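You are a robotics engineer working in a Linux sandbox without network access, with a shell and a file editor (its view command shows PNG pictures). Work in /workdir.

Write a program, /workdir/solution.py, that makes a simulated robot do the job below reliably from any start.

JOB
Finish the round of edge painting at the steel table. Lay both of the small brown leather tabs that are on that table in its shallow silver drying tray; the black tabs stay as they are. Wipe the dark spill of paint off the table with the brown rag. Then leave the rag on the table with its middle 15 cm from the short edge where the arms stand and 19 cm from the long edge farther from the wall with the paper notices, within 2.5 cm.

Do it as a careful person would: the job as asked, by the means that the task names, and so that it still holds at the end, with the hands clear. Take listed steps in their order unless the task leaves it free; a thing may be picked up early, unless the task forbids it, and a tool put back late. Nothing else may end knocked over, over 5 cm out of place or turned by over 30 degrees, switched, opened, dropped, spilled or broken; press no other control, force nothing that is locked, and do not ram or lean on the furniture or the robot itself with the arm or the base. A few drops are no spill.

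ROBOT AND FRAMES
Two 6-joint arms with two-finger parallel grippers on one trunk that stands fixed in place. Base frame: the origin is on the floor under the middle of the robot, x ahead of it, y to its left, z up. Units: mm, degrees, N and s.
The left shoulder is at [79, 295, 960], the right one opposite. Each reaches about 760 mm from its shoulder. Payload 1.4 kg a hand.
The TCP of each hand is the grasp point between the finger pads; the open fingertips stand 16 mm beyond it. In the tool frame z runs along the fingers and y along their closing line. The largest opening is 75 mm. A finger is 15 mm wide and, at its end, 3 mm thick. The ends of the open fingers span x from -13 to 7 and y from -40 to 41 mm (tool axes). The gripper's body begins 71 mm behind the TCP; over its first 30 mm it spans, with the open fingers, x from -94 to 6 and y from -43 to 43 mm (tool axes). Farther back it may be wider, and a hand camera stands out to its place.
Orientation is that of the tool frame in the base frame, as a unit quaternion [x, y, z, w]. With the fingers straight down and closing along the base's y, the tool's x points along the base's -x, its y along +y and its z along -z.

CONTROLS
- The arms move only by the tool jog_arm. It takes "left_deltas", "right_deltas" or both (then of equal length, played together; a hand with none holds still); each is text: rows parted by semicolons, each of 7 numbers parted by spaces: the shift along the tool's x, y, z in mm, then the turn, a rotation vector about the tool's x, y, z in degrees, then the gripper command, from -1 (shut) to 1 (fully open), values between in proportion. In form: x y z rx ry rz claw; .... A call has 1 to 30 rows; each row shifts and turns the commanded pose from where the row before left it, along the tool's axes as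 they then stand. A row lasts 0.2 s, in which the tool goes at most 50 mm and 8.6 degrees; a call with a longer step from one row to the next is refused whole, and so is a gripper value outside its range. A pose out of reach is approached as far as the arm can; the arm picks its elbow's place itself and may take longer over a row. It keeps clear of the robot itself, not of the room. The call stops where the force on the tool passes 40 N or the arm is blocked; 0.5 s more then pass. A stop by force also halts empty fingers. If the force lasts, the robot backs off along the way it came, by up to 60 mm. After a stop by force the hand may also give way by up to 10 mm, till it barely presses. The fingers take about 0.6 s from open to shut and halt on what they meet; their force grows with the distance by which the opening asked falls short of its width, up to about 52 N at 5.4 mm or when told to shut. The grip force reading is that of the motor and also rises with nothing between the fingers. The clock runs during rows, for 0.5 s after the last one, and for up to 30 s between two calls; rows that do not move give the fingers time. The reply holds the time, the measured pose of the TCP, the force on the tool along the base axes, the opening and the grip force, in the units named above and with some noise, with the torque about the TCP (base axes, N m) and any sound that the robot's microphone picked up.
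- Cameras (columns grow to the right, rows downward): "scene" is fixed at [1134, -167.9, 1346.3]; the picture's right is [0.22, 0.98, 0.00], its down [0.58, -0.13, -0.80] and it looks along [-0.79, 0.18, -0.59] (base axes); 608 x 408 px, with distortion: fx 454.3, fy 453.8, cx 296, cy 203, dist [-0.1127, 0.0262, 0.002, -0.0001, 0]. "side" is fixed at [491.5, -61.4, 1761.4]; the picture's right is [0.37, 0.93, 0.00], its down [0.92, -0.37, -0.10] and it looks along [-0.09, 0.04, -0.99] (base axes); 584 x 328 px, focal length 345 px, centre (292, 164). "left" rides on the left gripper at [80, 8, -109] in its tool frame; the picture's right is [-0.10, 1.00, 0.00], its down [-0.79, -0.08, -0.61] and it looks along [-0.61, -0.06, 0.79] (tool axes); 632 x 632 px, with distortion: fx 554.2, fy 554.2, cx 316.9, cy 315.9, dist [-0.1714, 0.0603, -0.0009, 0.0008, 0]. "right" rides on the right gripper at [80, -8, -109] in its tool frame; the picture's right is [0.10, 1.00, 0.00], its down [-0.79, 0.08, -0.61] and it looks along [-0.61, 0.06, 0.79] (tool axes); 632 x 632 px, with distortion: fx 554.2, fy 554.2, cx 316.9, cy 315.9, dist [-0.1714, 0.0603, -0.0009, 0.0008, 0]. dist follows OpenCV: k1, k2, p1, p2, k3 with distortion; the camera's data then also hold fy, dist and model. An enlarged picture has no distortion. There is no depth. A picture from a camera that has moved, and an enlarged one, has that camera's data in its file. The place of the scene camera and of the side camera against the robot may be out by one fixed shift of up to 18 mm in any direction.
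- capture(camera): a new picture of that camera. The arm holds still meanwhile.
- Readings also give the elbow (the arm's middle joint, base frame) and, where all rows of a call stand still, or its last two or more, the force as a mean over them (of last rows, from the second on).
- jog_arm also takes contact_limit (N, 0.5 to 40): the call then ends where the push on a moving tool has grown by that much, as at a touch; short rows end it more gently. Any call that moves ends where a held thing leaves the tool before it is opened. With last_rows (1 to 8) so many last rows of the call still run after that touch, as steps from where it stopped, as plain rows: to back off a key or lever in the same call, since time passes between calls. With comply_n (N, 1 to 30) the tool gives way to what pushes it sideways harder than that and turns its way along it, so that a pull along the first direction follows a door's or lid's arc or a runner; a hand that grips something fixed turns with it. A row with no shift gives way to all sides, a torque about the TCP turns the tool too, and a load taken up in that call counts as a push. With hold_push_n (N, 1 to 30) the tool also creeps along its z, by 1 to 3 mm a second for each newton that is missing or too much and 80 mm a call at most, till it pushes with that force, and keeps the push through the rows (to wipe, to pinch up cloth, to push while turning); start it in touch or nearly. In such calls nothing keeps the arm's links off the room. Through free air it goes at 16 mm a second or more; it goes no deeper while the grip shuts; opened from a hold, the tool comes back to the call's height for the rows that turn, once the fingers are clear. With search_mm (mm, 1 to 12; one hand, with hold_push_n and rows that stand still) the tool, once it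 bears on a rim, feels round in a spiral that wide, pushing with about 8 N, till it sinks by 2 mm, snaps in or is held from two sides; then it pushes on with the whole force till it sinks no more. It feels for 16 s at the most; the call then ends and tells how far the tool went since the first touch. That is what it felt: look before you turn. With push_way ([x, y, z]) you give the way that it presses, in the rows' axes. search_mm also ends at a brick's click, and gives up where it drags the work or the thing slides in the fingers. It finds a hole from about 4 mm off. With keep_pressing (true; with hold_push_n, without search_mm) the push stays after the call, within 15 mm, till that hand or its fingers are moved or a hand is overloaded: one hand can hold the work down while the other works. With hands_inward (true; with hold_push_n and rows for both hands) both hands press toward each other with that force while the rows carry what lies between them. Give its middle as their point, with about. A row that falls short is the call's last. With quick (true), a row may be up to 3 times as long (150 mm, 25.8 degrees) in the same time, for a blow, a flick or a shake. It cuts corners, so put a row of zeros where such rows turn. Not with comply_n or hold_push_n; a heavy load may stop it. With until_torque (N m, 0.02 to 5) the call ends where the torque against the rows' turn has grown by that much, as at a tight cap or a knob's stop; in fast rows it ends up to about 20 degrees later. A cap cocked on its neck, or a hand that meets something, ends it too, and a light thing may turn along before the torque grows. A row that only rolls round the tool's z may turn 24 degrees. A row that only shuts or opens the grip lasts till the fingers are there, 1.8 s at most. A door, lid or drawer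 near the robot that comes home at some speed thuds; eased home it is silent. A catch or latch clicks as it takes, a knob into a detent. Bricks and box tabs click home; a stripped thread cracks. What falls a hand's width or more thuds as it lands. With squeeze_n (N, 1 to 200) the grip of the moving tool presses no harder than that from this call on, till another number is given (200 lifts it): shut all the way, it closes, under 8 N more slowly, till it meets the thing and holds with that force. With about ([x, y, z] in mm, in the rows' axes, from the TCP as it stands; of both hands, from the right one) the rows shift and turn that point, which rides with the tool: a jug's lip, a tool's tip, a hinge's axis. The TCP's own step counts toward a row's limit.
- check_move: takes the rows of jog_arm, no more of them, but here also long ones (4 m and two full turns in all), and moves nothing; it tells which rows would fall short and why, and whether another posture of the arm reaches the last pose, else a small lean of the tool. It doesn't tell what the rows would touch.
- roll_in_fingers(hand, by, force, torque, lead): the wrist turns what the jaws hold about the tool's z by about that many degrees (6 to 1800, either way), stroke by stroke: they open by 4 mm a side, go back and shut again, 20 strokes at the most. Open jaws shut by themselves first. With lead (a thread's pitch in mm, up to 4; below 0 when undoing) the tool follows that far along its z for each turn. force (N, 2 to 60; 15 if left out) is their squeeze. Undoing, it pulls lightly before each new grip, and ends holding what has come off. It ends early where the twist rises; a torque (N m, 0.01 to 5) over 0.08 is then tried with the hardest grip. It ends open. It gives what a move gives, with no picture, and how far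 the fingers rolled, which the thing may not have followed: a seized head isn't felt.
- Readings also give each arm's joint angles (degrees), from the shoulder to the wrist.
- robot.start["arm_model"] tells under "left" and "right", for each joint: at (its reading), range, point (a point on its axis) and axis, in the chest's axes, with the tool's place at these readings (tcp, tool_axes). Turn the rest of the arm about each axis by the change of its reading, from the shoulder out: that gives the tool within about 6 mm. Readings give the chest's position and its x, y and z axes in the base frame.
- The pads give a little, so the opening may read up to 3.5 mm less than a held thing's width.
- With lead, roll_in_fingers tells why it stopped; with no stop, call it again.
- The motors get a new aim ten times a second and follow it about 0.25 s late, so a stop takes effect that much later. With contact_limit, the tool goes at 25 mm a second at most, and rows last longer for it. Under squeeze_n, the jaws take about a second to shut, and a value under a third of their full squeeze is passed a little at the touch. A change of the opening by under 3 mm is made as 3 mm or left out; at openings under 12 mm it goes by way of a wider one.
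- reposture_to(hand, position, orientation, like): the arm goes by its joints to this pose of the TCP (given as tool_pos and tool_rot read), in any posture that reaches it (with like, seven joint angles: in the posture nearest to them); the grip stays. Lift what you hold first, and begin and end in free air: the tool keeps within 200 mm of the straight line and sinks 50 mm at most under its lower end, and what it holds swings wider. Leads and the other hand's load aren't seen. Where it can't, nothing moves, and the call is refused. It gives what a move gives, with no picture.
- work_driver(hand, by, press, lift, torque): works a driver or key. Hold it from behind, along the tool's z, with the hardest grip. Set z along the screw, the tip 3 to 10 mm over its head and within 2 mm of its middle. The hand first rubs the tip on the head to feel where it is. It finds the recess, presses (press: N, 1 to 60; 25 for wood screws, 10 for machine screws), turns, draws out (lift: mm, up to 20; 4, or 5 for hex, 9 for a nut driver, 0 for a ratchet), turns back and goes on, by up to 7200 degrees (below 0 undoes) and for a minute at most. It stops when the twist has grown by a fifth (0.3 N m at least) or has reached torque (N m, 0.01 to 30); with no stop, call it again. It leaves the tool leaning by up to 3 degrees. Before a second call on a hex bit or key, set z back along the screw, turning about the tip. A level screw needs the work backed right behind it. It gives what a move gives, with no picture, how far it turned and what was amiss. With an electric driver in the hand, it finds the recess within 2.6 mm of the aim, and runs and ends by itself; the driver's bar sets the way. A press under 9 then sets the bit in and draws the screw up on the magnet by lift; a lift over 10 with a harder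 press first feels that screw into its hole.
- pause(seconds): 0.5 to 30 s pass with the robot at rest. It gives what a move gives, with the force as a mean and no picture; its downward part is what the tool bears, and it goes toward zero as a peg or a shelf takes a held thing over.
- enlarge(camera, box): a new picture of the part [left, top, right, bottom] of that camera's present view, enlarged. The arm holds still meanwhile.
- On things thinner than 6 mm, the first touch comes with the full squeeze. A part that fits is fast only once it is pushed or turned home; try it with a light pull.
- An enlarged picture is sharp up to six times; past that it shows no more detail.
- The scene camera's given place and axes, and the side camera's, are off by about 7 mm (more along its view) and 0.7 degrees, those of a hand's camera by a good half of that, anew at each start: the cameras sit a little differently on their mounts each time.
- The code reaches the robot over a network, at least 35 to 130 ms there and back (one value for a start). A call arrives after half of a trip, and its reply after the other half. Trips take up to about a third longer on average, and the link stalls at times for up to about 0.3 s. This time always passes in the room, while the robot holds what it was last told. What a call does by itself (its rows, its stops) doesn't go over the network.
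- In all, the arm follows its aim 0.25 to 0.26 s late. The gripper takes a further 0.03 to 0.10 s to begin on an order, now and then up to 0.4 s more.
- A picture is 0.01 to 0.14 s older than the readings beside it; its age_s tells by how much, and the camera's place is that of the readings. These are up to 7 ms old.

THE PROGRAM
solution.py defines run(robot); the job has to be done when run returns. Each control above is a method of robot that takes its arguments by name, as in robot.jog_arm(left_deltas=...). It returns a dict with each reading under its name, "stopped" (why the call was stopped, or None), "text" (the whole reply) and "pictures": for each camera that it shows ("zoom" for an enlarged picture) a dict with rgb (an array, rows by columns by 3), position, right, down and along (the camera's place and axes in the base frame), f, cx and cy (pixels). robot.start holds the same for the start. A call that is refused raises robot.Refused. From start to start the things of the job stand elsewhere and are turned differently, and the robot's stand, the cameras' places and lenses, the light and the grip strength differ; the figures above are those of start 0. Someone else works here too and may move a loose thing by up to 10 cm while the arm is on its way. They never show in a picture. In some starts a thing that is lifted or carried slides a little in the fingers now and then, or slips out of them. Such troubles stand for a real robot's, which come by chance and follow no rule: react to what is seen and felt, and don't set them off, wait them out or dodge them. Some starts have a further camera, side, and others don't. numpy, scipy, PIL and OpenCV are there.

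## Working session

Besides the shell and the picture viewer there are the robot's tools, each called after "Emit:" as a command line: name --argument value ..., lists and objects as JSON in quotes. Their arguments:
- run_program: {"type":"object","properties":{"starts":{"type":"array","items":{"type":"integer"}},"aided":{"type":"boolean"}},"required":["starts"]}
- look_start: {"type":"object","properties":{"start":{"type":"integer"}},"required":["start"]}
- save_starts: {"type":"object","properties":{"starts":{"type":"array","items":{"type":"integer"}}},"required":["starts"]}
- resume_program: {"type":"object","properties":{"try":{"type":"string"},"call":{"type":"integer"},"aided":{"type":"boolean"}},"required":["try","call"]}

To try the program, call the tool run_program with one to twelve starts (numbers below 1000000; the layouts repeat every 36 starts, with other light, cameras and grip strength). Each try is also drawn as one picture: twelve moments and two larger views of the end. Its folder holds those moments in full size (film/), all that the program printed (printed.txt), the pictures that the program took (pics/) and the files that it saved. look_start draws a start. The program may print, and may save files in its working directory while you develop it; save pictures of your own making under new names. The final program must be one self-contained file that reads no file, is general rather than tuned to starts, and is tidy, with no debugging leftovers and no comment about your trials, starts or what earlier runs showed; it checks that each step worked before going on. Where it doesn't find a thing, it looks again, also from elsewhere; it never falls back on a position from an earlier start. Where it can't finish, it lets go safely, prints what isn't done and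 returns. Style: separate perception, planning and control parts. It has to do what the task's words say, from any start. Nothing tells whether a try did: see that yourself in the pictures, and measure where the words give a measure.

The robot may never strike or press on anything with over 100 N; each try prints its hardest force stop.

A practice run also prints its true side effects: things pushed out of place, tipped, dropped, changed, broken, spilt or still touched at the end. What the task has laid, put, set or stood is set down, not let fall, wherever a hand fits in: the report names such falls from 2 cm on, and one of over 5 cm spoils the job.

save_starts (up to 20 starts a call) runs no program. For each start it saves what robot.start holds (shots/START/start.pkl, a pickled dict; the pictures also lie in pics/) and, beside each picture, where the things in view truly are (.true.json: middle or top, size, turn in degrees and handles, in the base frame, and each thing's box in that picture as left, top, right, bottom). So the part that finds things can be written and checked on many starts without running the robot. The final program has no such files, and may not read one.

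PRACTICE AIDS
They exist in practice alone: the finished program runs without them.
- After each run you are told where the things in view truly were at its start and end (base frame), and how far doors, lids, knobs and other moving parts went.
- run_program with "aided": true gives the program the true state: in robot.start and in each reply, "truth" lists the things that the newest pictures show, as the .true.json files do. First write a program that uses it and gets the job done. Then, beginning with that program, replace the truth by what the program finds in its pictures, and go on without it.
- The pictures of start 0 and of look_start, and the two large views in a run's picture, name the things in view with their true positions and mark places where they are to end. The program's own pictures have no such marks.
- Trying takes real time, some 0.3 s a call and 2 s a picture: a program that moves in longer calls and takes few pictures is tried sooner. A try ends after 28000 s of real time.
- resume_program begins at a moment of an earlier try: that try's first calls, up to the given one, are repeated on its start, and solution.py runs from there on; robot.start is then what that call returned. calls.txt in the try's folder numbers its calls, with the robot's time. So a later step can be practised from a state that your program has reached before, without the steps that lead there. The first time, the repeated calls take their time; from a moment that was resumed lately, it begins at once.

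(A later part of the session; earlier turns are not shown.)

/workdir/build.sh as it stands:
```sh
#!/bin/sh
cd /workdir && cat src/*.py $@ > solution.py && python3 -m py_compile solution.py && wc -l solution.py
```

```bash
cd /workdir; for d in runs/075_*; do echo $d; grep -h "LIFT\|TROUBLE\|STOP" $d/trace.txt | cut -c14-330; done
```

```text
runs/075_start14000
LIFT reach 461 lag 2,0,10 (0,0,0) (2,0,4) (3,0,9) (2,-0,10) (1,-0,13) (-0,-1,16) (-1,-1,18) (-1,-1,21) (-1,-1,28) (-1,-1,31)
LIFT reach 396 lag -8,1,13 (0,-0,0) (0,-0,0) (-1,-0,2) (-1,-0,7) (-1,-0,10) (-2,-0,15) (-1,-0,20) (-1,-0,26) (-1,-0,30) (-1,-0,36)
runs/075_start15232
LIFT reach 463 lag 5,3,11 (-1,1,0) (0,1,5) (3,1,10) (3,1,13) (2,1,16) (-0,1,16) (-2,1,18) (-3,1,20) (-1,1,25) (-2,1,28)
LIFT reach 381 lag 6,0,11 (-2,0,-0) (-0,0,2) (3,0,7) (-0,0,9) (-1,0,11) (-2,0,13) (-2,0,19) (-2,0,24) (-2,0,29) (-2,0,34)
runs/075_start15454
LIFT reach 459 lag 7,2,15 (-0,0,0) (0,1,2) (5,1,11) (4,1,14) (3,1,16) (1,1,17) (-1,1,18) (-2,0,23) (-1,0,27) (-1,0,32)
LIFT reach 526 lag 4,-2,12 (-0,-0,0) (2,-1,6) (4,-0,11) (2,-1,13) (1,-1,14) (-0,-1,15) (1,-1,20) (-1,-1,20) (-2,-2,21) (-2,-1,24)
runs/075_start15676
LIFT reach 460 lag 0,-1,9 (-0,0,0) (0,-0,3) (4,-1,9) (2,-0,10) (1,-0,12) (-2,-1,13) (-2,-2,17) (-3,-1,21) (-3,-1,26) (-3,-1,31)
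LIFT reach 396 lag 0,-1,9 (-1,0,0) (-1,0,3) (-1,0,6) (-2,0,9) (-4,0,11) (-4,0,16) (-4,-0,21) (-4,0,27) (-3,-0,32) (-3,0,36)
runs/075_start15898
LIFT reach 464 lag 8,0,13 (-2,-1,0) (-0,-1,3) (2,-1,9) (1,-1,11) (1,-1,14) (0,-1,16) (-0,-1,19) (-2,-1,22) (-3,-1,25) (-2,-1,29)
LIFT reach 401 lag 4,-0,9 (-1,-1,1) (2,-0,3) (3,-1,7) (0,-0,8) (-2,-0,10) (-0,-0,14) (-1,-1,19) (-2,-0,23) (-2,-0,29) (-2,-0,34)
```

```bash
cd /workdir; grep -h "carry_over" runs/07[45]_*/trace.txt | cut -c14-130; diff -r exp/src_067 src; ./build.sh; awk 'length>120' solution.py | wc -l; cp solution.py exp/final_076.py; rm -rf exp/src_076; cp -r src exp/src_076
```

```text
carry_over tip [ 561.7 -304.6  796.4] lag [ 1.5 -2.9  8.4] gap 14.3 lean 7
carry_over tip [ 634.5 -291.8  790.6] lag [4.2 2.1 2.5] gap 14.0 lean 19
carry_over tip [ 556.4 -242.8  793.1] lag [-1.   2.1  5.1] gap 14.1 lean 6
carry_over tip [ 613.9 -243.   793.9] lag [-1.1 -2.9  5.9] gap 30.0 lean 24
carry_over tip [ 563.2 -245.5  793.2] lag [ 1.1 -0.4  5.1] gap 14.4 lean 13
carry_over tip [ 628.5 -242.7  795.3] lag [0.5 0.5 7.3] gap 30.1 lean 25
carry_over tip [ 509.5 -199.4  789.3] lag [ 1.5 -1.9  1.3] gap 14.4 lean 1
carry_over tip [ 578.7 -195.7  791.2] lag [ 0.8 -1.7  3.1] gap 30.0 lean 13
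carry_over tip [ 595.7 -222.8  793.4] lag [ 1.7 -1.2  5.4] gap 14.4 lean 19
carry_over tip [ 651.3 -196.6  797.5] lag [1.1 0.9 9.3] gap 14.0 lean 31
carry_over tip [ 560.4 -243.7  792. ] lag [3.1 3.1 4. ] gap 14.3 lean 7
carry_over tip [ 625.2 -249.5  793.3] lag [ 1.8 -1.1  5.2] gap 30.2 lean 25
carry_over tip [ 566.8 -253.   789.3] lag [ 0.7 -1.9  1.3] gap 14.3 lean 6
carry_over tip [ 633.5 -249.1  789.9] lag [-0.5  0.1  1.9] gap 30.3 lean 24
carry_over tip [ 558.  -242.6  792.4] lag [-0.1  0.2  4.3] gap 14.1 lean 12
carry_over tip [ 620.5 -239.4  794.3] lag [0.3 1.6 6.2] gap 30.0 lean 25
carry_over tip [ 599.2 -244.9  792.5] lag [-0.3  2.9  4.5] gap 30.0 lean 19
carry_over tip [ 615.2 -239.8  784.4] lag [-3.7 -3.3 -3.5] gap 30.0 lean 23
carry_over tip [ 556.6 -244.8  794.8] lag [1.2 0.4 6.8] gap 14.4 lean 7
carry_over tip [ 615.9 -244.4  796.8] lag [ 4.5 -3.8  8.7] gap 30.0 lean 19
carry_over tip [ 517.3 -199.7  790.7] lag [ 1.3 -0.5  2.7] gap 14.4 lean 1
carry_over tip [ 576.7 -192.3  788.8] lag [-1.3  1.7  0.7] gap 30.0 lean 12
carry_over tip [ 609.  -198.2  794.5] lag [0.9 0.8 6.5] gap 14.4 lean 19
carry_over tip [ 670.6 -200.6  795.5] lag [ 0.4 -2.1  7.4] gap 14.4 lean 37
carry_over tip [ 558.8 -247.3  791.2] lag [ 0.4 -1.9  3.2] gap 14.3 lean 7
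carry_over tip [ 621.3 -244.6  792.9] lag [-1.  -1.4  4.8] gap 30.2 lean 25
carry_over tip [ 564.7 -256.2  788.5] lag [-1.3 -3.1  0.5] gap 14.3 lean 6
carry_over tip [ 626.1 -250.5  791.3] lag [ 0.  -1.4  3.3] gap 30.3 lean 18
diff -r exp/src_067/d_arm.py src/d_arm.py
137a138,142
>     def lift(self, way, by):
>         """Lift a held thing along a line. The aim first catches up with the hand, which would else swerve."""
>         start = self.pos + 3 * heading(self.bearing_to(self.pos)) + 6 * way     # a lead for the joints' friction
>         self.carry((start, self.aim_rot), (start + by * way, self.aim_rot), step=6.0)
> 
diff -r exp/src_067/e_job.py src/e_job.py
183c183
<             arm.carry((arm.pos - down * (TABLE_Z + self.CARRY_HEIGHT + 6 - arm.tip[2]), arm.aim_rot), step=8.0)
---
>             arm.lift(-down, TABLE_Z + self.CARRY_HEIGHT - arm.tip[2])
1362 solution.py
0
```

Emit:
run_program --starts '[18000,18111,18222,18333,18444,18555,18666,18777,18888,18999,19110,19221]'

```text
start 18000: the program ran to its end; ended at 355 s after 374 calls; force stops 0; side effects: none; picture: runs/076_start18000/film.png
truly, at the start (base frame, mm): leather tab middle [392.0, -85.0, 751.0], turned -90.0 degrees; drying tray middle [600.0, -245.0, 758.0], turned 0.0 degrees; leather tab middle [410.0, -10.0, 751.0], turned 156.0 degrees; wiping rag middle [436.0, 143.0, 760.0], its own corners [[357.0, 187.0, 759.0], [362.0, 91.0, 762.0], [510.0, 70.0, 757.0], [502.0, 163.0, 760.0]], 39% lying open; steel table top [930.0, 80.0, 750.0], turned -90.0 degrees; pink paint box flap middle [364.0, -152.0, 807.0], turned to -0.0 degrees (shut 0.0, open 115.0); edge paint box middle [360.0, -194.0, 788.0], turned -95.0 degrees; pink box roller middle [358.0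, -224.0, 794.0], turned to 0.0 degrees (shut 0.0, open 360.0); leather tab middle [340.0, -68.0, 751.0], turned -58.0 degrees; round bamboo stand middle [374.0, -199.0, 759.0], turned -90.0 degrees; leather tab middle [419.0, -96.0, 754.0], turned -45.0 degrees; leather tab middle [425.0, -118.0, 755.0], turned -63.0 degrees; leather tab middle [432.0, -76.0, 759.0], turned 2.0 degrees; leather tab middle [423.0, -82.0, 753.0], turned -13.0 degrees; leather tab middle [429.0, -78.0, 755.0], turned -7.0 degrees; leather tab middle [443.0, -99.0, 759.0], turned -43.0 degrees
truly, at the end (base frame, mm): leather tab middle [635.0, -251.0, 753.0], turned -89.0 degrees; drying tray middle [600.0, -245.0, 758.0], turned 0.0 degrees; leather tab middle [564.0, -240.0, 753.0], turned -173.0 degrees; wiping rag middle [445.0, 272.0, 760.0], its own corners [[372.0, 322.0, 759.0], [370.0, 221.0, 760.0], [514.0, 199.0, 764.0], [512.0, 291.0, 759.0]], 40% lying open; steel table top [930.0, 80.0, 750.0], turned -90.0 degrees; pink box roller middle [358.0, -224.0, 794.0], turned to 0.0 degrees (shut 0.0, open 360.0); edge paint box middle [360.0, -194.0, 788.0], turned -95.0 degrees; round bamboo stand middle [374.0, -199.0, 759.0], turned -90.0 degrees; pink paint box flap middle [364.0, -152.0, 807.0], turned to -0.0 degrees (shut 0.0, open 115.0); leather tab middle [444.0, -137.0, 755.0], turned -35.0 degrees; leather tab middle [460.0, -144.0, 761.0], turned 11.0 degrees; leather tab middle [470.0, -153.0, 753.0], turned 18.0 degrees; leather tab middle [484.0, -164.0, 753.0], turned -30.0 degrees; leather tab middle [425.0, -118.0, 755.0], turned -63.0 degrees; leather tab middle [473.0, -146.0, 759.0], turned -12.0 degrees; leather tab middle [439.0, -123.0, 752.0], turned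 10.0 degrees
truly, parts that move: pink paint box flap turns from 0 (shut) to 115 (open) degrees: -0 at the start, -0 to -0 on the way, -0 at the end; pink box roller turns from 0 (shut) to 360 (open) degrees: 0 at the start, 0 to 0 on the way, 0 at the end
Done.

start 18111: the program ran to its end; ended at 347 s after 346 calls; force stops 0; side effects: none; picture: runs/076_start18111/film.png
truly, at the start (base frame, mm): leather tab middle [329.0, -135.0, 751.0], turned 94.0 degrees; drying tray middle [550.0, -295.0, 758.0], turned 0.0 degrees; leather tab middle [372.0, -65.0, 751.0], turned -90.0 degrees; wiping rag middle [386.0, 93.0, 760.0], its own corners [[307.0, 137.0, 759.0], [312.0, 41.0, 762.0], [460.0, 20.0, 757.0], [452.0, 113.0, 760.0]], 39% lying open; steel table top [880.0, 30.0, 750.0], turned -90.0 degrees; pink paint box flap middle [314.0, -202.0, 807.0], turned to -0.0 degrees (shut 0.0, open 115.0); edge paint box middle [310.0, -244.0, 788.0], turned -95.0 degrees; leather tab middle [290.0, -118.0, 751.0], turned -58.0 degrees; leather tab middle [382.0, -126.0, 759.0], turned 2.0 degrees; leather tab middle [369.0, -146.0, 754.0], turned -45.0 degrees; pink box roller middle [308.0, -274.0, 794.0], turned to 0.0 degrees (shut 0.0, open 360.0); leather tab middle [379.0, -128.0, 755.0], turned -7.0 degrees; leather tab middle [373.0, -132.0, 753.0], turned -13.0 degrees; leather tab middle [376.0, -102.0, 754.0], turned 37.0 degrees; leather tab middle [393.0, -149.0, 759.0], turned -43.0 degrees; leather tab middle [375.0, -168.0, 755.0], turned -63.0 degrees
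truly, at the end (base frame, mm): leather tab middle [587.0, -291.0, 753.0], turned -1.0 degrees; drying tray middle [550.0, -295.0, 758.0], turned 0.0 degrees; leather tab middle [516.0, -297.0, 753.0], turned 178.0 degrees; wiping rag middle [397.0, 218.0, 760.0], its own corners [[323.0, 265.0, 760.0], [323.0, 165.0, 760.0], [469.0, 146.0, 762.0], [464.0, 239.0, 759.0]], 40% lying open; steel table top [880.0, 30.0, 750.0], turned -90.0 degrees; pink box roller middle [308.0, -274.0, 794.0], turned to 0.0 degrees (shut 0.0, open 360.0); edge paint box middle [310.0, -244.0, 788.0], turned -95.0 degrees; pink paint box flap middle [314.0, -202.0, 807.0], turned to -0.0 degrees (shut 0.0, open 115.0); round bamboo stand middle [324.0, -249.0, 759.0], turned -90.0 degrees; leather tab middle [410.0, -194.0, 761.0], turned 11.0 degrees; leather tab middle [394.0, -186.0, 755.0], turned -35.0 degrees; leather tab middle [420.0, -203.0, 753.0], turned 18.0 degrees; leather tab middle [434.0, -214.0, 753.0], turned -30.0 degrees; leather tab middle [423.0, -196.0, 759.0], turned -12.0 degrees; leather tab middle [375.0, -168.0, 755.0], turned -63.0 degrees; leather tab middle [389.0, -173.0, 752.0], turned 10.0 degrees
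truly, parts that move: pink paint box flap turns from 0 (shut) to 115 (open) degrees: -0 at the start, -0 to -0 on the way, -0 at the end; pink box roller turns from 0 (shut) to 360 (open) degrees: 0 at the start, 0 to 0 on the way, 0 at the end
Done.

start 18222: the program ran to its end; ended at 328 s after 412 calls; force stops 0; side effects: none; picture: runs/076_start18222/film.png
truly, at the start (base frame, mm): leather tab middle [442.0, -35.0, 751.0], turned -90.0 degrees; drying tray middle [650.0, -195.0, 758.0], turned 0.0 degrees; leather tab middle [472.0, 35.0, 751.0], turned -90.0 degrees; wiping rag middle [486.0, 193.0, 760.0], its own corners [[407.0, 237.0, 759.0], [412.0, 141.0, 762.0], [560.0, 120.0, 757.0], [552.0, 213.0, 760.0]], 39% lying open; steel table top [980.0, 130.0, 750.0], turned -90.0 degrees; leather tab middle [374.0, 57.0, 751.0], turned -88.0 degrees; leather tab middle [397.0, 64.0, 751.0], turned -66.0 degrees; leather tab middle [420.0, 53.0, 751.0], turned -68.0 degrees; leather tab middle [489.0, 77.0, 751.0], turned -40.0 degrees; leather tab middle [497.0, 64.0, 753.0], turned -79.0 degrees; leather tab middle [520.0, 75.0, 752.0], turned 75.0 degrees; leather tab middle [549.0, 126.0, 751.0], turned -45.0 degrees; leather tab middle [532.0, 80.0, 754.0], turned 33.0 degrees; leather tab middle [390.0, -18.0, 751.0], turned -58.0 degrees; pink box roller middle [408.0, -174.0, 794.0], turned to 0.0 degrees (shut 0.0, open 360.0); leather tab middle [515.0, 52.0, 751.0], turned -96.0 degrees
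truly, at the end (base frame, mm): leather tab middle [629.0, -193.0, 753.0], turned -85.0 degrees; drying tray middle [651.0, -195.0, 758.0], turned 0.0 degrees; leather tab middle [684.0, -195.0, 753.0], turned -170.0 degrees; wiping rag middle [494.0, 317.0, 760.0], its own corners [[422.0, 367.0, 760.0], [419.0, 266.0, 762.0], [563.0, 243.0, 765.0], [561.0, 334.0, 759.0]], 40% lying open; steel table top [980.0, 130.0, 750.0], turned -90.0 degrees; pink box roller middle [408.0, -174.0, 794.0], turned to 0.0 degrees (shut 0.0, open 360.0); edge paint box middle [410.0, -144.0, 788.0], turned -95.0 degrees; round bamboo stand middle [424.0, -149.0, 759.0], turned -90.0 degrees; pink paint box flap middle [414.0, -102.0, 807.0], turned to -0.0 degrees (shut 0.0, open 115.0); leather tab middle [374.0, 57.0, 751.0], turned -88.0 degrees; leather tab middle [397.0, 64.0, 751.0], turned -66.0 degrees
truly, parts that move: pink box roller turns from 0 (shut) to 360 (open) degrees: 0 at the start, 0 to 0 on the way, 0 at the end; pink paint box flap turns from 0 (shut) to 115 (open) degrees: -0 at the start, -0 to -0 on the way, -0 at the end
Done.

start 18333: the program ran to its end; ended at 333 s after 380 calls; force stops 0; side effects: none; picture: runs/076_start18333/film.png
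truly, at the start (base frame, mm): leather tab middle [372.0, -31.0, 751.0], turned -72.0 degrees; drying tray middle [600.0, -195.0, 758.0], turned 0.0 degrees; leather tab middle [422.0, 35.0, 751.0], turned -90.0 degrees; wiping rag middle [436.0, 193.0, 760.0], its own corners [[357.0, 237.0, 759.0], [362.0, 141.0, 762.0], [510.0, 120.0, 757.0], [502.0, 213.0, 760.0]], 39% lying open; steel table top [930.0, 130.0, 750.0], turned -90.0 degrees; leather tab middle [346.0, 64.0, 751.0], turned -66.0 degrees; leather tab middle [324.0, 57.0, 751.0], turned -88.0 degrees; leather tab middle [370.0, 53.0, 751.0], turned -68.0 degrees; leather tab middle [439.0, 78.0, 751.0], turned -40.0 degrees; leather tab middle [499.0, 126.0, 751.0], turned -45.0 degrees; leather tab middle [447.0, 64.0, 753.0], turned -79.0 degrees; leather tab middle [470.0, 75.0, 752.0], turned 75.0 degrees; leather tab middle [482.0, 80.0, 754.0], turned 33.0 degrees; leather tab middle [465.0, 52.0, 751.0], turned -96.0 degrees; leather tab middle [519.0, 92.0, 758.0], turned 1.0 degrees; leather tab middle [516.0, 82.0, 756.0], turned -33.0 degrees
truly, at the end (base frame, mm): leather tab middle [562.0, -195.0, 753.0], turned -167.0 degrees; drying tray middle [599.0, -195.0, 758.0], turned 0.0 degrees; leather tab middle [633.0, -202.0, 753.0], turned -169.0 degrees; wiping rag middle [446.0, 324.0, 760.0], its own corners [[375.0, 375.0, 759.0], [369.0, 274.0, 759.0], [514.0, 249.0, 765.0], [514.0, 340.0, 759.0]], 40% lying open; steel table top [930.0, 130.0, 750.0], turned -90.0 degrees; pink box roller middle [358.0, -174.0, 794.0], turned to 0.0 degrees (shut 0.0, open 360.0); edge paint box middle [360.0, -144.0, 788.0], turned -95.0 degrees; round bamboo stand middle [374.0, -148.0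, 759.0], turned -90.0 degrees; pink paint box flap middle [364.0, -102.0, 807.0], turned to -0.0 degrees (shut 0.0, open 115.0); leather tab middle [346.0, 64.0, 751.0], turned -66.0 degrees; leather tab middle [324.0, 57.0, 751.0], turned -88.0 degrees; leather tab middle [460.0, -94.0, 761.0], turned 11.0 degrees; leather tab middle [444.0, -86.0, 755.0], turned -35.0 degrees; leather tab middle [484.0, -114.0, 753.0], turned -30.0 degrees; leather tab middle [470.0, -103.0, 753.0], turned 18.0 degrees; leather tab middle [499.0, 125.0, 751.0], turned -43.0 degrees
truly, parts that move: pink box roller turns from 0 (shut) to 360 (open) degrees: 0 at the start, 0 to 0 on the way, 0 at the end; pink paint box flap turns from 0 (shut) to 115 (open) degrees: -0 at the start, -0 to -0 on the way, -0 at the end
Done.

start 18444: the program ran to its end; ended at 366 s after 386 calls; force stops 0; side effects: none; picture: runs/076_start18444/film.png
truly, at the start (base frame, mm): leather tab middle [442.0, -135.0, 751.0], turned -90.0 degrees; drying tray middle [650.0, -295.0, 758.0], turned 0.0 degrees; leather tab middle [466.0, -58.0, 751.0], turned 145.0 degrees; wiping rag middle [486.0, 93.0, 760.0], its own corners [[407.0, 137.0, 759.0], [412.0, 41.0, 762.0], [560.0, 20.0, 757.0], [552.0, 113.0, 760.0]], 39% lying open; steel table top [980.0, 30.0, 750.0], turned -90.0 degrees; pink box roller middle [408.0, -274.0, 794.0], turned to 0.0 degrees (shut 0.0, open 360.0); leather tab middle [374.0, -43.0, 751.0], turned -88.0 degrees; leather tab middle [396.0, -36.0, 751.0], turned -66.0 degrees; leather tab middle [420.0, -47.0, 751.0], turned -68.0 degrees; edge paint box middle [410.0, -244.0, 788.0], turned -95.0 degrees; leather tab middle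 [489.0, -23.0, 751.0], turned -40.0 degrees; pink paint box flap middle [414.0, -202.0, 807.0], turned to -0.0 degrees (shut 0.0, open 115.0); round bamboo stand middle [424.0, -249.0, 759.0], turned -90.0 degrees; leather tab middle [497.0, -36.0, 753.0], turned -79.0 degrees; leather tab middle [390.0, -118.0, 751.0], turned -58.0 degrees; leather tab middle [520.0, -25.0, 752.0], turned 75.0 degrees
truly, at the end (base frame, mm): leather tab middle [668.0, -289.0, 753.0], turned -90.0 degrees; drying tray middle [652.0, -295.0, 758.0], turned 0.0 degrees; leather tab middle [606.0, -294.0, 753.0], turned 179.0 degrees; wiping rag middle [497.0, 226.0, 760.0], its own corners [[423.0, 271.0, 759.0], [424.0, 169.0, 757.0], [571.0, 157.0, 763.0], [564.0, 249.0, 759.0]], 41% lying open; steel table top [980.0, 30.0, 750.0], turned -90.0 degrees; pink box roller middle [408.0, -274.0, 794.0], turned to 0.0 degrees (shut 0.0, open 360.0); edge paint box middle [410.0, -244.0, 788.0], turned -95.0 degrees; pink paint box flap middle [414.0, -202.0, 807.0], turned to -0.0 degrees (shut 0.0, open 115.0); round bamboo stand middle [424.0, -249.0, 759.0], turned -90.0 degrees; leather tab middle [390.0, -118.0, 751.0], turned -58.0 degrees; leather tab middle [494.0, -187.0, 755.0], turned -35.0 degrees; leather tab middle [475.0, -168.0, 755.0], turned -63.0 degrees; leather tab middle [510.0, -194.0, 761.0], turned 11.0 degrees; leather tab middle [489.0, -173.0, 752.0], turned 10.0 degrees; leather tab middle [523.0, -196.0, 759.0], turned -12.0 degrees; leather tab middle [534.0, -214.0, 753.0], turned -30.0 degrees
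truly, parts that move: pink box roller turns from 0 (shut) to 360 (open) degrees: 0 at the start, 0 to 0 on the way, 0 at the end; pink paint box flap turns from 0 (shut) to 115 (open) degrees: -0 at the start, -0 to -0 on the way, -0 at the end
Done.

start 18555: the program ran to its end; ended at 410 s after 429 calls; force stops 0; side effects: none; picture: runs/076_start18555/film.png
truly, at the start (base frame, mm): leather tab middle [324.0, -137.0, 751.0], turned 134.0 degrees; drying tray middle [550.0, -295.0, 758.0], turned 0.0 degrees; leather tab middle [372.0, -65.0, 751.0], turned -90.0 degrees; wiping rag middle [386.0, 93.0, 760.0], its own corners [[307.0, 137.0, 759.0], [312.0, 41.0, 762.0], [460.0, 20.0, 757.0], [452.0, 113.0, 760.0]], 39% lying open; steel table top [880.0, 30.0, 750.0], turned -90.0 degrees; pink paint box flap middle [314.0, -202.0, 807.0], turned to -0.0 degrees (shut 0.0, open 115.0); leather tab middle [290.0, -118.0, 751.0], turned -58.0 degrees; edge paint box middle [310.0, -244.0, 788.0], turned -95.0 degrees; leather tab middle [382.0, -126.0, 759.0], turned 2.0 degrees; leather tab middle [369.0, -146.0, 754.0], turned -45.0 degrees; leather tab middle [379.0, -128.0, 755.0], turned -7.0 degrees; leather tab middle [376.0, -102.0, 754.0], turned 37.0 degrees; leather tab middle [373.0, -132.0, 753.0], turned -13.0 degrees; leather tab middle [393.0, -149.0, 759.0], turned -43.0 degrees; leather tab middle [391.0, -95.0, 758.0], turned 54.0 degrees; leather tab middle [393.0, -125.0, 756.0], turned 56.0 degrees
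truly, at the end (base frame, mm): leather tab middle [584.0, -287.0, 753.0], turned -3.0 degrees; drying tray middle [550.0, -295.0, 758.0], turned 0.0 degrees; leather tab middle [517.0, -292.0, 753.0], turned 177.0 degrees; wiping rag middle [399.0, 215.0, 760.0], its own corners [[325.0, 260.0, 759.0], [325.0, 162.0, 766.0], [471.0, 143.0, 763.0], [466.0, 235.0, 759.0]], 40% lying open; steel table top [880.0, 30.0, 750.0], turned -90.0 degrees; pink box roller middle [305.0, -287.0, 794.0], turned to 6.4 degrees (shut 0.0, open 360.0); edge paint box middle [307.0, -257.0, 788.0], turned -94.0 degrees; pink paint box flap middle [311.0, -216.0, 808.0], turned to 1.2 degrees (shut 0.0, open 115.0); round bamboo stand middle [324.0, -249.0, 759.0], turned -90.0 degrees; leather tab middle [410.0, -194.0, 761.0], turned 11.0 degrees; leather tab middle [394.0, -186.0, 755.0], turned -35.0 degrees; leather tab middle [420.0, -203.0, 753.0], turned 18.0 degrees; leather tab middle [434.0, -214.0, 753.0], turned -30.0 degrees; leather tab middle [423.0, -196.0, 759.0], turned -12.0 degrees; leather tab middle [375.0, -168.0, 755.0], turned -63.0 degrees; leather tab middle [389.0, -173.0, 752.0], turned 10.0 degrees
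truly, parts that move: pink paint box flap turns from 0 (shut) to 115 (open) degrees: -0 at the start, -0 to 1.2 on the way, 1.2 at the end; pink box roller turns from 0 (shut) to 360 (open) degrees: 0 at the start, 0 to 6.4 on the way, 6.4 at the end
Tabs: the fingers did not get down beside the tab.
Done.

start 18666: the program ran to its end; ended at 388 s after 374 calls; force stops 0; side effects: none; picture: runs/076_start18666/film.png
truly, at the start (base frame, mm): leather tab middle [323.0, -75.0, 751.0], turned -168.0 degrees; drying tray middle [550.0, -245.0, 758.0], turned 0.0 degrees; leather tab middle [372.0, -15.0, 751.0], turned -90.0 degrees; wiping rag middle [386.0, 143.0, 760.0], its own corners [[307.0, 187.0, 759.0], [312.0, 91.0, 762.0], [460.0, 70.0, 757.0], [452.0, 163.0, 760.0]], 39% lying open; steel table top [880.0, 80.0, 750.0], turned -90.0 degrees; pink paint box flap middle [314.0, -152.0, 807.0], turned to -0.0 degrees (shut 0.0, open 115.0); leather tab middle [290.0, -68.0, 751.0], turned -58.0 degrees; leather tab middle [274.0, 7.0, 751.0], turned -88.0 degrees; leather tab middle [297.0, 14.0, 751.0], turned -66.0 degrees; leather tab middle [320.0, 3.0, 751.0], turned -68.0 degrees; edge paint box middle [310.0, -194.0, 788.0], turned -95.0 degrees; leather tab middle [382.0, -76.0, 759.0], turned 2.0 degrees; leather tab middle [376.0, -52.0, 754.0], turned 37.0 degrees; leather tab middle [369.0, -96.0, 754.0], turned -45.0 degrees; leather tab middle [379.0, -78.0, 755.0], turned -7.0 degrees; leather tab middle [373.0, -82.0, 753.0], turned -13.0 degrees
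truly, at the end (base frame, mm): leather tab middle [569.0, -242.0, 753.0], turned -175.0 degrees; drying tray middle [550.0, -245.0, 758.0], turned 0.0 degrees; leather tab middle [501.0, -235.0, 753.0], turned -175.0 degrees; wiping rag middle [397.0, 272.0, 760.0], its own corners [[323.0, 320.0, 759.0], [322.0, 221.0, 762.0], [468.0, 198.0, 762.0], [464.0, 291.0, 759.0]], 40% lying open; steel table top [880.0, 80.0, 750.0], turned -90.0 degrees; pink box roller middle [308.0, -224.0, 794.0], turned to 0.0 degrees (shut 0.0, open 360.0); edge paint box middle [310.0, -194.0, 788.0], turned -95.0 degrees; round bamboo stand middle [324.0, -199.0, 759.0], turned -90.0 degrees; pink paint box flap middle [314.0, -152.0, 807.0], turned to -0.0 degrees (shut 0.0, open 115.0); leather tab middle [410.0, -144.0, 761.0], turned 11.0 degrees; leather tab middle [434.0, -164.0, 753.0], turned -30.0 degrees; leather tab middle [420.0, -153.0, 753.0], turned 18.0 degrees; leather tab middle [394.0, -136.0, 755.0], turned -35.0 degrees; leather tab middle [423.0, -146.0, 759.0], turned -12.0 degrees; leather tab middle [375.0, -118.0, 755.0], turned -63.0 degrees; leather tab middle [436.0, -147.0, 751.0], turned -16.0 degrees
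truly, parts that move: pink paint box flap turns from 0 (shut) to 115 (open) degrees: -0 at the start, -0 to -0 on the way, -0 at the end; pink box roller turns from 0 (shut) to 360 (open) degrees: 0 at the start, 0 to 0 on the way, 0 at the end
Done.

start 18777: the program ran to its end; ended at 345 s after 397 calls; force stops 0; side effects: none; picture: runs/076_start18777/film.png
truly, at the start (base frame, mm): leather tab middle [392.0, -135.0, 751.0], turned -90.0 degrees; drying tray middle [600.0, -295.0, 758.0], turned 0.0 degrees; leather tab middle [422.0, -65.0, 751.0], turned -90.0 degrees; wiping rag middle [436.0, 93.0, 760.0], its own corners [[357.0, 137.0, 759.0], [362.0, 41.0, 762.0], [510.0, 20.0, 757.0], [502.0, 113.0, 760.0]], 39% lying open; steel table top [930.0, 30.0, 750.0], turned -90.0 degrees; pink paint box flap middle [364.0, -202.0, 807.0], turned to -0.0 degrees (shut 0.0, open 115.0); leather tab middle [340.0, -118.0, 751.0], turned -58.0 degrees; edge paint box middle [360.0, -244.0, 788.0], turned -95.0 degrees; leather tab middle [324.0, -43.0, 751.0], turned -88.0 degrees; pink box roller middle [358.0, -274.0, 794.0], turned to 0.0 degrees (shut 0.0, open 360.0); leather tab middle [346.0, -36.0, 751.0], turned -66.0 degrees; leather tab middle [370.0, -47.0, 751.0], turned -68.0 degrees; leather tab middle [419.0, -146.0, 754.0], turned -45.0 degrees; leather tab middle [432.0, -126.0, 759.0], turned 2.0 degrees; leather tab middle [423.0, -132.0, 753.0], turned -13.0 degrees; leather tab middle [429.0, -128.0, 755.0], turned -7.0 degrees
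truly, at the end (base frame, mm): leather tab middle [629.0, -294.0, 753.0], turned -90.0 degrees; drying tray middle [600.0, -295.0, 758.0], turned 0.0 degrees; leather tab middle [555.0, -293.0, 753.0], turned -177.0 degrees; wiping rag middle [445.0, 222.0, 760.0], its own corners [[370.0, 268.0, 759.0], [371.0, 168.0, 760.0], [520.0, 151.0, 758.0], [512.0, 243.0, 759.0]], 41% lying open; steel table top [930.0, 30.0, 750.0], turned -90.0 degrees; pink box roller middle [358.0, -274.0, 794.0], turned to 0.0 degrees (shut 0.0, open 360.0); edge paint box middle [360.0, -244.0, 788.0], turned -95.0 degrees; pink paint box flap middle [364.0, -202.0, 807.0], turned to -0.0 degrees (shut 0.0, open 115.0); round bamboo stand middle [374.0, -249.0, 759.0], turned -90.0 degrees; leather tab middle [444.0, -187.0, 755.0], turned -35.0 degrees; leather tab middle [460.0, -194.0, 761.0], turned 11.0 degrees; leather tab middle [425.0, -168.0, 755.0], turned -63.0 degrees; leather tab middle [439.0, -173.0, 752.0], turned 10.0 degrees; leather tab middle [484.0, -214.0, 753.0], turned -30.0 degrees; leather tab middle [473.0, -196.0, 759.0], turned -12.0 degrees; leather tab middle [340.0, -118.0, 751.0], turned -58.0 degrees
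truly, parts that move: pink paint box flap turns from 0 (shut) to 115 (open) degrees: -0 at the start, -0 to -0 on the way, -0 at the end; pink box roller turns from 0 (shut) to 360 (open) degrees: 0 at the start, 0 to 0 on the way, 0 at the end
Done.

start 18888: the program ran to its end; ended at 333 s after 380 calls; force stops 0; side effects: none; picture: runs/076_start18888/film.png
truly, at the start (base frame, mm): leather tab middle [442.0, -135.0, 751.0], turned -90.0 degrees; drying tray middle [650.0, -295.0, 758.0], turned 0.0 degrees; leather tab middle [472.0, -65.0, 751.0], turned -90.0 degrees; wiping rag middle [486.0, 93.0, 760.0], its own corners [[407.0, 137.0, 759.0], [412.0, 41.0, 762.0], [560.0, 20.0, 757.0], [552.0, 113.0, 760.0]], 39% lying open; steel table top [980.0, 30.0, 750.0], turned -90.0 degrees; pink paint box flap middle [414.0, -202.0, 807.0], turned to -0.0 degrees (shut 0.0, open 115.0); edge paint box middle [410.0, -244.0, 788.0], turned -95.0 degrees; pink box roller middle [408.0, -274.0, 794.0], turned to 0.0 degrees (shut 0.0, open 360.0); round bamboo stand middle [424.0, -249.0, 759.0], turned -90.0 degrees; leather tab middle [390.0, -118.0, 751.0], turned -58.0 degrees; leather tab middle [475.0, -168.0, 755.0], turned -63.0 degrees; leather tab middle [469.0, -146.0, 754.0], turned -45.0 degrees; leather tab middle [473.0, -132.0, 753.0], turned -13.0 degrees; leather tab middle [484.0, -156.0, 752.0], turned 20.0 degrees; leather tab middle [482.0, -126.0, 759.0], turned 2.0 degrees; leather tab middle [479.0, -128.0, 755.0], turned -7.0 degrees
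truly, at the end (base frame, mm): leather tab middle [683.0, -297.0, 753.0], turned -92.0 degrees; drying tray middle [642.0, -295.0, 758.0], turned 0.0 degrees; leather tab middle [607.0, -297.0, 753.0], turned 179.0 degrees; wiping rag middle [499.0, 221.0, 760.0], its own corners [[425.0, 268.0, 759.0], [425.0, 168.0, 761.0], [572.0, 151.0, 765.0], [566.0, 242.0, 759.0]], 40% lying open; steel table top [980.0, 30.0, 750.0], turned -90.0 degrees; pink box roller middle [408.0, -274.0, 794.0], turned to 0.0 degrees (shut 0.0, open 360.0); edge paint box middle [410.0, -244.0, 788.0], turned -95.0 degrees; pink paint box flap middle [414.0, -202.0, 807.0], turned to -0.0 degrees (shut 0.0, open 115.0); round bamboo stand middle [424.0, -249.0, 759.0], turned -90.0 degrees; leather tab middle [390.0, -118.0, 751.0], turned -58.0 degrees; leather tab middle [475.0, -168.0, 755.0], turned -63.0 degrees; leather tab middle [494.0, -187.0, 755.0], turned -35.0 degrees; leather tab middle [510.0, -194.0, 761.0], turned 11.0 degrees; leather tab middle [489.0, -173.0, 752.0], turned 10.0 degrees; leather tab middle [469.0, -146.0, 754.0], turned -45.0 degrees; leather tab middle [523.0, -196.0, 759.0], turned -12.0 degrees
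truly, parts that move: pink paint box flap turns from 0 (shut) to 115 (open) degrees: -0 at the start, -0 to -0 on the way, -0 at the end; pink box roller turns from 0 (shut) to 360 (open) degrees: 0 at the start, 0 to 0 on the way, 0 at the end
Done.

start 18999: the program ran to its end; ended at 386 s after 398 calls; force stops 0; side effects: none; picture: runs/076_start18999/film.png
truly, at the start (base frame, mm): leather tab middle [392.0, -135.0, 751.0], turned -90.0 degrees; drying tray middle [600.0, -295.0, 758.0], turned 0.0 degrees; leather tab middle [422.0, -65.0, 751.0], turned -90.0 degrees; wiping rag middle [436.0, 93.0, 760.0], its own corners [[357.0, 137.0, 759.0], [362.0, 41.0, 762.0], [510.0, 20.0, 757.0], [502.0, 113.0, 760.0]], 39% lying open; steel table top [930.0, 30.0, 750.0], turned -90.0 degrees; pink paint box flap middle [364.0, -202.0, 807.0], turned to -0.0 degrees (shut 0.0, open 115.0); edge paint box middle [360.0, -244.0, 788.0], turned -95.0 degrees; pink box roller middle [358.0, -274.0, 794.0], turned to 0.0 degrees (shut 0.0, open 360.0); round bamboo stand middle [374.0, -249.0, 759.0], turned -90.0 degrees; leather tab middle [340.0, -118.0, 751.0], turned -58.0 degrees; leather tab middle [425.0, -168.0, 755.0], turned -63.0 degrees; leather tab middle [419.0, -146.0, 754.0], turned -45.0 degrees; leather tab middle [432.0, -126.0, 759.0], turned 2.0 degrees; leather tab middle [443.0, -149.0, 759.0], turned -43.0 degrees; leather tab middle [423.0, -132.0, 753.0], turned -13.0 degrees; leather tab middle [429.0, -128.0, 755.0], turned -7.0 degrees
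truly, at the end (base frame, mm): leather tab middle [625.0, -292.0, 753.0], turned -89.0 degrees; drying tray middle [599.0, -295.0, 758.0], turned 0.0 degrees; leather tab middle [556.0, -293.0, 753.0], turned -178.0 degrees; wiping rag middle [445.0, 222.0, 760.0], its own corners [[373.0, 271.0, 759.0], [370.0, 169.0, 758.0], [514.0, 149.0, 763.0], [514.0, 241.0, 759.0]], 40% lying open; steel table top [930.0, 30.0, 750.0], turned -90.0 degrees; pink box roller middle [358.0, -274.0, 794.0], turned to 0.0 degrees (shut 0.0, open 360.0); edge paint box middle [360.0, -244.0, 788.0], turned -95.0 degrees; pink paint box flap middle [364.0, -202.0, 807.0], turned to -0.0 degrees (shut 0.0, open 115.0); round bamboo stand middle [374.0, -249.0, 759.0], turned -90.0 degrees; leather tab middle [444.0, -187.0, 755.0], turned -35.0 degrees; leather tab middle [460.0, -194.0, 761.0], turned 11.0 degrees; leather tab middle [425.0, -168.0, 755.0], turned -63.0 degrees; leather tab middle [439.0, -173.0, 752.0], turned 10.0 degrees; leather tab middle [484.0, -214.0, 753.0], turned -30.0 degrees; leather tab middle [473.0, -196.0, 759.0], turned -12.0 degrees; leather tab middle [340.0, -118.0, 751.0], turned -58.0 degrees
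truly, parts that move: pink paint box flap turns from 0 (shut) to 115 (open) degrees: -0 at the start, -0 to -0 on the way, -0 at the end; pink box roller turns from 0 (shut) to 360 (open) degrees: 0 at the start, 0 to 0 on the way, 0 at the end
Done.

start 19110: the program ran to its end; ended at 340 s after 396 calls; force stops 0; side effects: none; picture: runs/076_start19110/film.png
truly, at the start (base frame, mm): leather tab middle [392.0, -85.0, 751.0], turned -90.0 degrees; drying tray middle [600.0, -245.0, 758.0], turned 0.0 degrees; leather tab middle [422.0, -15.0, 751.0], turned -90.0 degrees; wiping rag middle [436.0, 143.0, 760.0], its own corners [[357.0, 187.0, 759.0], [362.0, 91.0, 762.0], [510.0, 70.0, 757.0], [502.0, 163.0, 760.0]], 39% lying open; steel table top [930.0, 80.0, 750.0], turned -90.0 degrees; pink paint box flap middle [364.0, -152.0, 807.0], turned to -0.0 degrees (shut 0.0, open 115.0); leather tab middle [340.0, -68.0, 751.0], turned -58.0 degrees; edge paint box middle [360.0, -194.0, 788.0], turned -95.0 degrees; leather tab middle [324.0, 7.0, 751.0], turned -88.0 degrees; leather tab middle [370.0, 3.0, 751.0], turned -68.0 degrees; leather tab middle [346.0, 14.0, 751.0], turned -66.0 degrees; leather tab middle [419.0, -96.0, 754.0], turned -45.0 degrees; leather tab middle [432.0, -75.0, 759.0], turned 2.0 degrees; leather tab middle [423.0, -82.0, 753.0], turned -13.0 degrees; leather tab middle [429.0, -78.0, 755.0], turned -7.0 degrees; pink box roller middle [358.0, -224.0, 794.0], turned to 0.0 degrees (shut 0.0, open 360.0)
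truly, at the end (base frame, mm): leather tab middle [631.0, -242.0, 753.0], turned -87.0 degrees; drying tray middle [599.0, -245.0, 758.0], turned 0.0 degrees; leather tab middle [561.0, -244.0, 753.0], turned -176.0 degrees; wiping rag middle [446.0, 268.0, 760.0], its own corners [[374.0, 316.0, 759.0], [371.0, 215.0, 757.0], [516.0, 196.0, 763.0], [514.0, 288.0, 759.0]], 40% lying open; steel table top [930.0, 80.0, 750.0], turned -90.0 degrees; pink box roller middle [358.0, -224.0, 794.0], turned to 0.0 degrees (shut 0.0, open 360.0); edge paint box middle [360.0, -194.0, 788.0], turned -95.0 degrees; round bamboo stand middle [374.0, -198.0, 759.0], turned -90.0 degrees; pink paint box flap middle [364.0, -152.0, 807.0], turned to -0.0 degrees (shut 0.0, open 115.0); leather tab middle [444.0, -136.0, 755.0], turned -35.0 degrees; leather tab middle [460.0, -144.0, 761.0], turned 11.0 degrees; leather tab middle [470.0, -153.0, 753.0], turned 18.0 degrees; leather tab middle [484.0, -164.0, 753.0], turned -30.0 degrees; leather tab middle [425.0, -118.0, 755.0], turned -63.0 degrees; leather tab middle [473.0, -146.0, 759.0], turned -12.0 degrees; leather tab middle [475.0, -136.0, 755.0], turned -127.0 degrees
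truly, parts that move: pink paint box flap turns from 0 (shut) to 115 (open) degrees: -0 at the start, -0 to -0 on the way, -0 at the end; pink box roller turns from 0 (shut) to 360 (open) degrees: 0 at the start, 0 to 0 on the way, 0 at the end
Done.

start 19221: the program ran to its end; ended at 366 s after 375 calls; force stops 0; side effects: none; picture: runs/076_start19221/film.png
truly, at the start (base frame, mm): leather tab middle [392.0, -85.0, 751.0], turned -90.0 degrees; drying tray middle [600.0, -245.0, 758.0], turned 0.0 degrees; leather tab middle [422.0, -15.0, 751.0], turned -90.0 degrees; wiping rag middle [436.0, 143.0, 760.0], its own corners [[357.0, 187.0, 759.0], [362.0, 91.0, 762.0], [510.0, 70.0, 757.0], [502.0, 163.0, 760.0]], 39% lying open; pink paint box flap middle [364.0, -152.0, 807.0], turned to -0.0 degrees (shut 0.0, open 115.0); edge paint box middle [360.0, -194.0, 788.0], turned -95.0 degrees; leather tab middle [340.0, -68.0, 751.0], turned -58.0 degrees; pink box roller middle [358.0, -224.0, 794.0], turned to 0.0 degrees (shut 0.0, open 360.0); leather tab middle [419.0, -96.0, 754.0], turned -45.0 degrees; leather tab middle [432.0, -75.0, 759.0], turned 2.0 degrees; leather tab middle [425.0, -118.0, 755.0], turned -63.0 degrees; leather tab middle [423.0, -82.0, 753.0], turned -13.0 degrees; leather tab middle [429.0, -78.0, 755.0], turned -7.0 degrees; round bamboo stand middle [374.0, -198.0, 759.0], turned -90.0 degrees; leather tab middle [324.0, 7.0, 751.0], turned -88.0 degrees; leather tab middle [426.0, -52.0, 754.0], turned 37.0 degrees
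truly, at the end (base frame, mm): leather tab middle [616.0, -243.0, 753.0], turned -87.0 degrees; drying tray middle [600.0, -245.0, 758.0], turned 0.0 degrees; leather tab middle [552.0, -253.0, 753.0], turned -179.0 degrees; wiping rag middle [449.0, 271.0, 760.0], its own corners [[375.0, 317.0, 759.0], [376.0, 215.0, 759.0], [522.0, 201.0, 762.0], [515.0, 293.0, 759.0]], 40% lying open; steel table top [930.0, 80.0, 750.0], turned -90.0 degrees; pink box roller middle [358.0, -224.0, 794.0], turned to 0.0 degrees (shut 0.0, open 360.0); edge paint box middle [360.0, -194.0, 788.0], turned -95.0 degrees; round bamboo stand middle [374.0, -198.0, 759.0], turned -90.0 degrees; pink paint box flap middle [364.0, -152.0, 807.0], turned to -0.0 degrees (shut 0.0, open 115.0); leather tab middle [444.0, -136.0, 755.0], turned -35.0 degrees; leather tab middle [460.0, -144.0, 761.0], turned 11.0 degrees; leather tab middle [470.0, -153.0, 753.0], turned 18.0 degrees; leather tab middle [484.0, -164.0, 753.0], turned -30.0 degrees; leather tab middle [425.0, -118.0, 755.0], turned -63.0 degrees; leather tab middle [473.0, -146.0, 759.0], turned -12.0 degrees; leather tab middle [439.0, -123.0, 752.0], turned 10.0 degrees
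truly, parts that move: pink paint box flap turns from 0 (shut) to 115 (open) degrees: -0 at the start, -0 to -0 on the way, -0 at the end; pink box roller turns from 0 (shut) to 360 (open) degrees: 0 at the start, 0 to 0 on the way, 0 at the end
Done.
```

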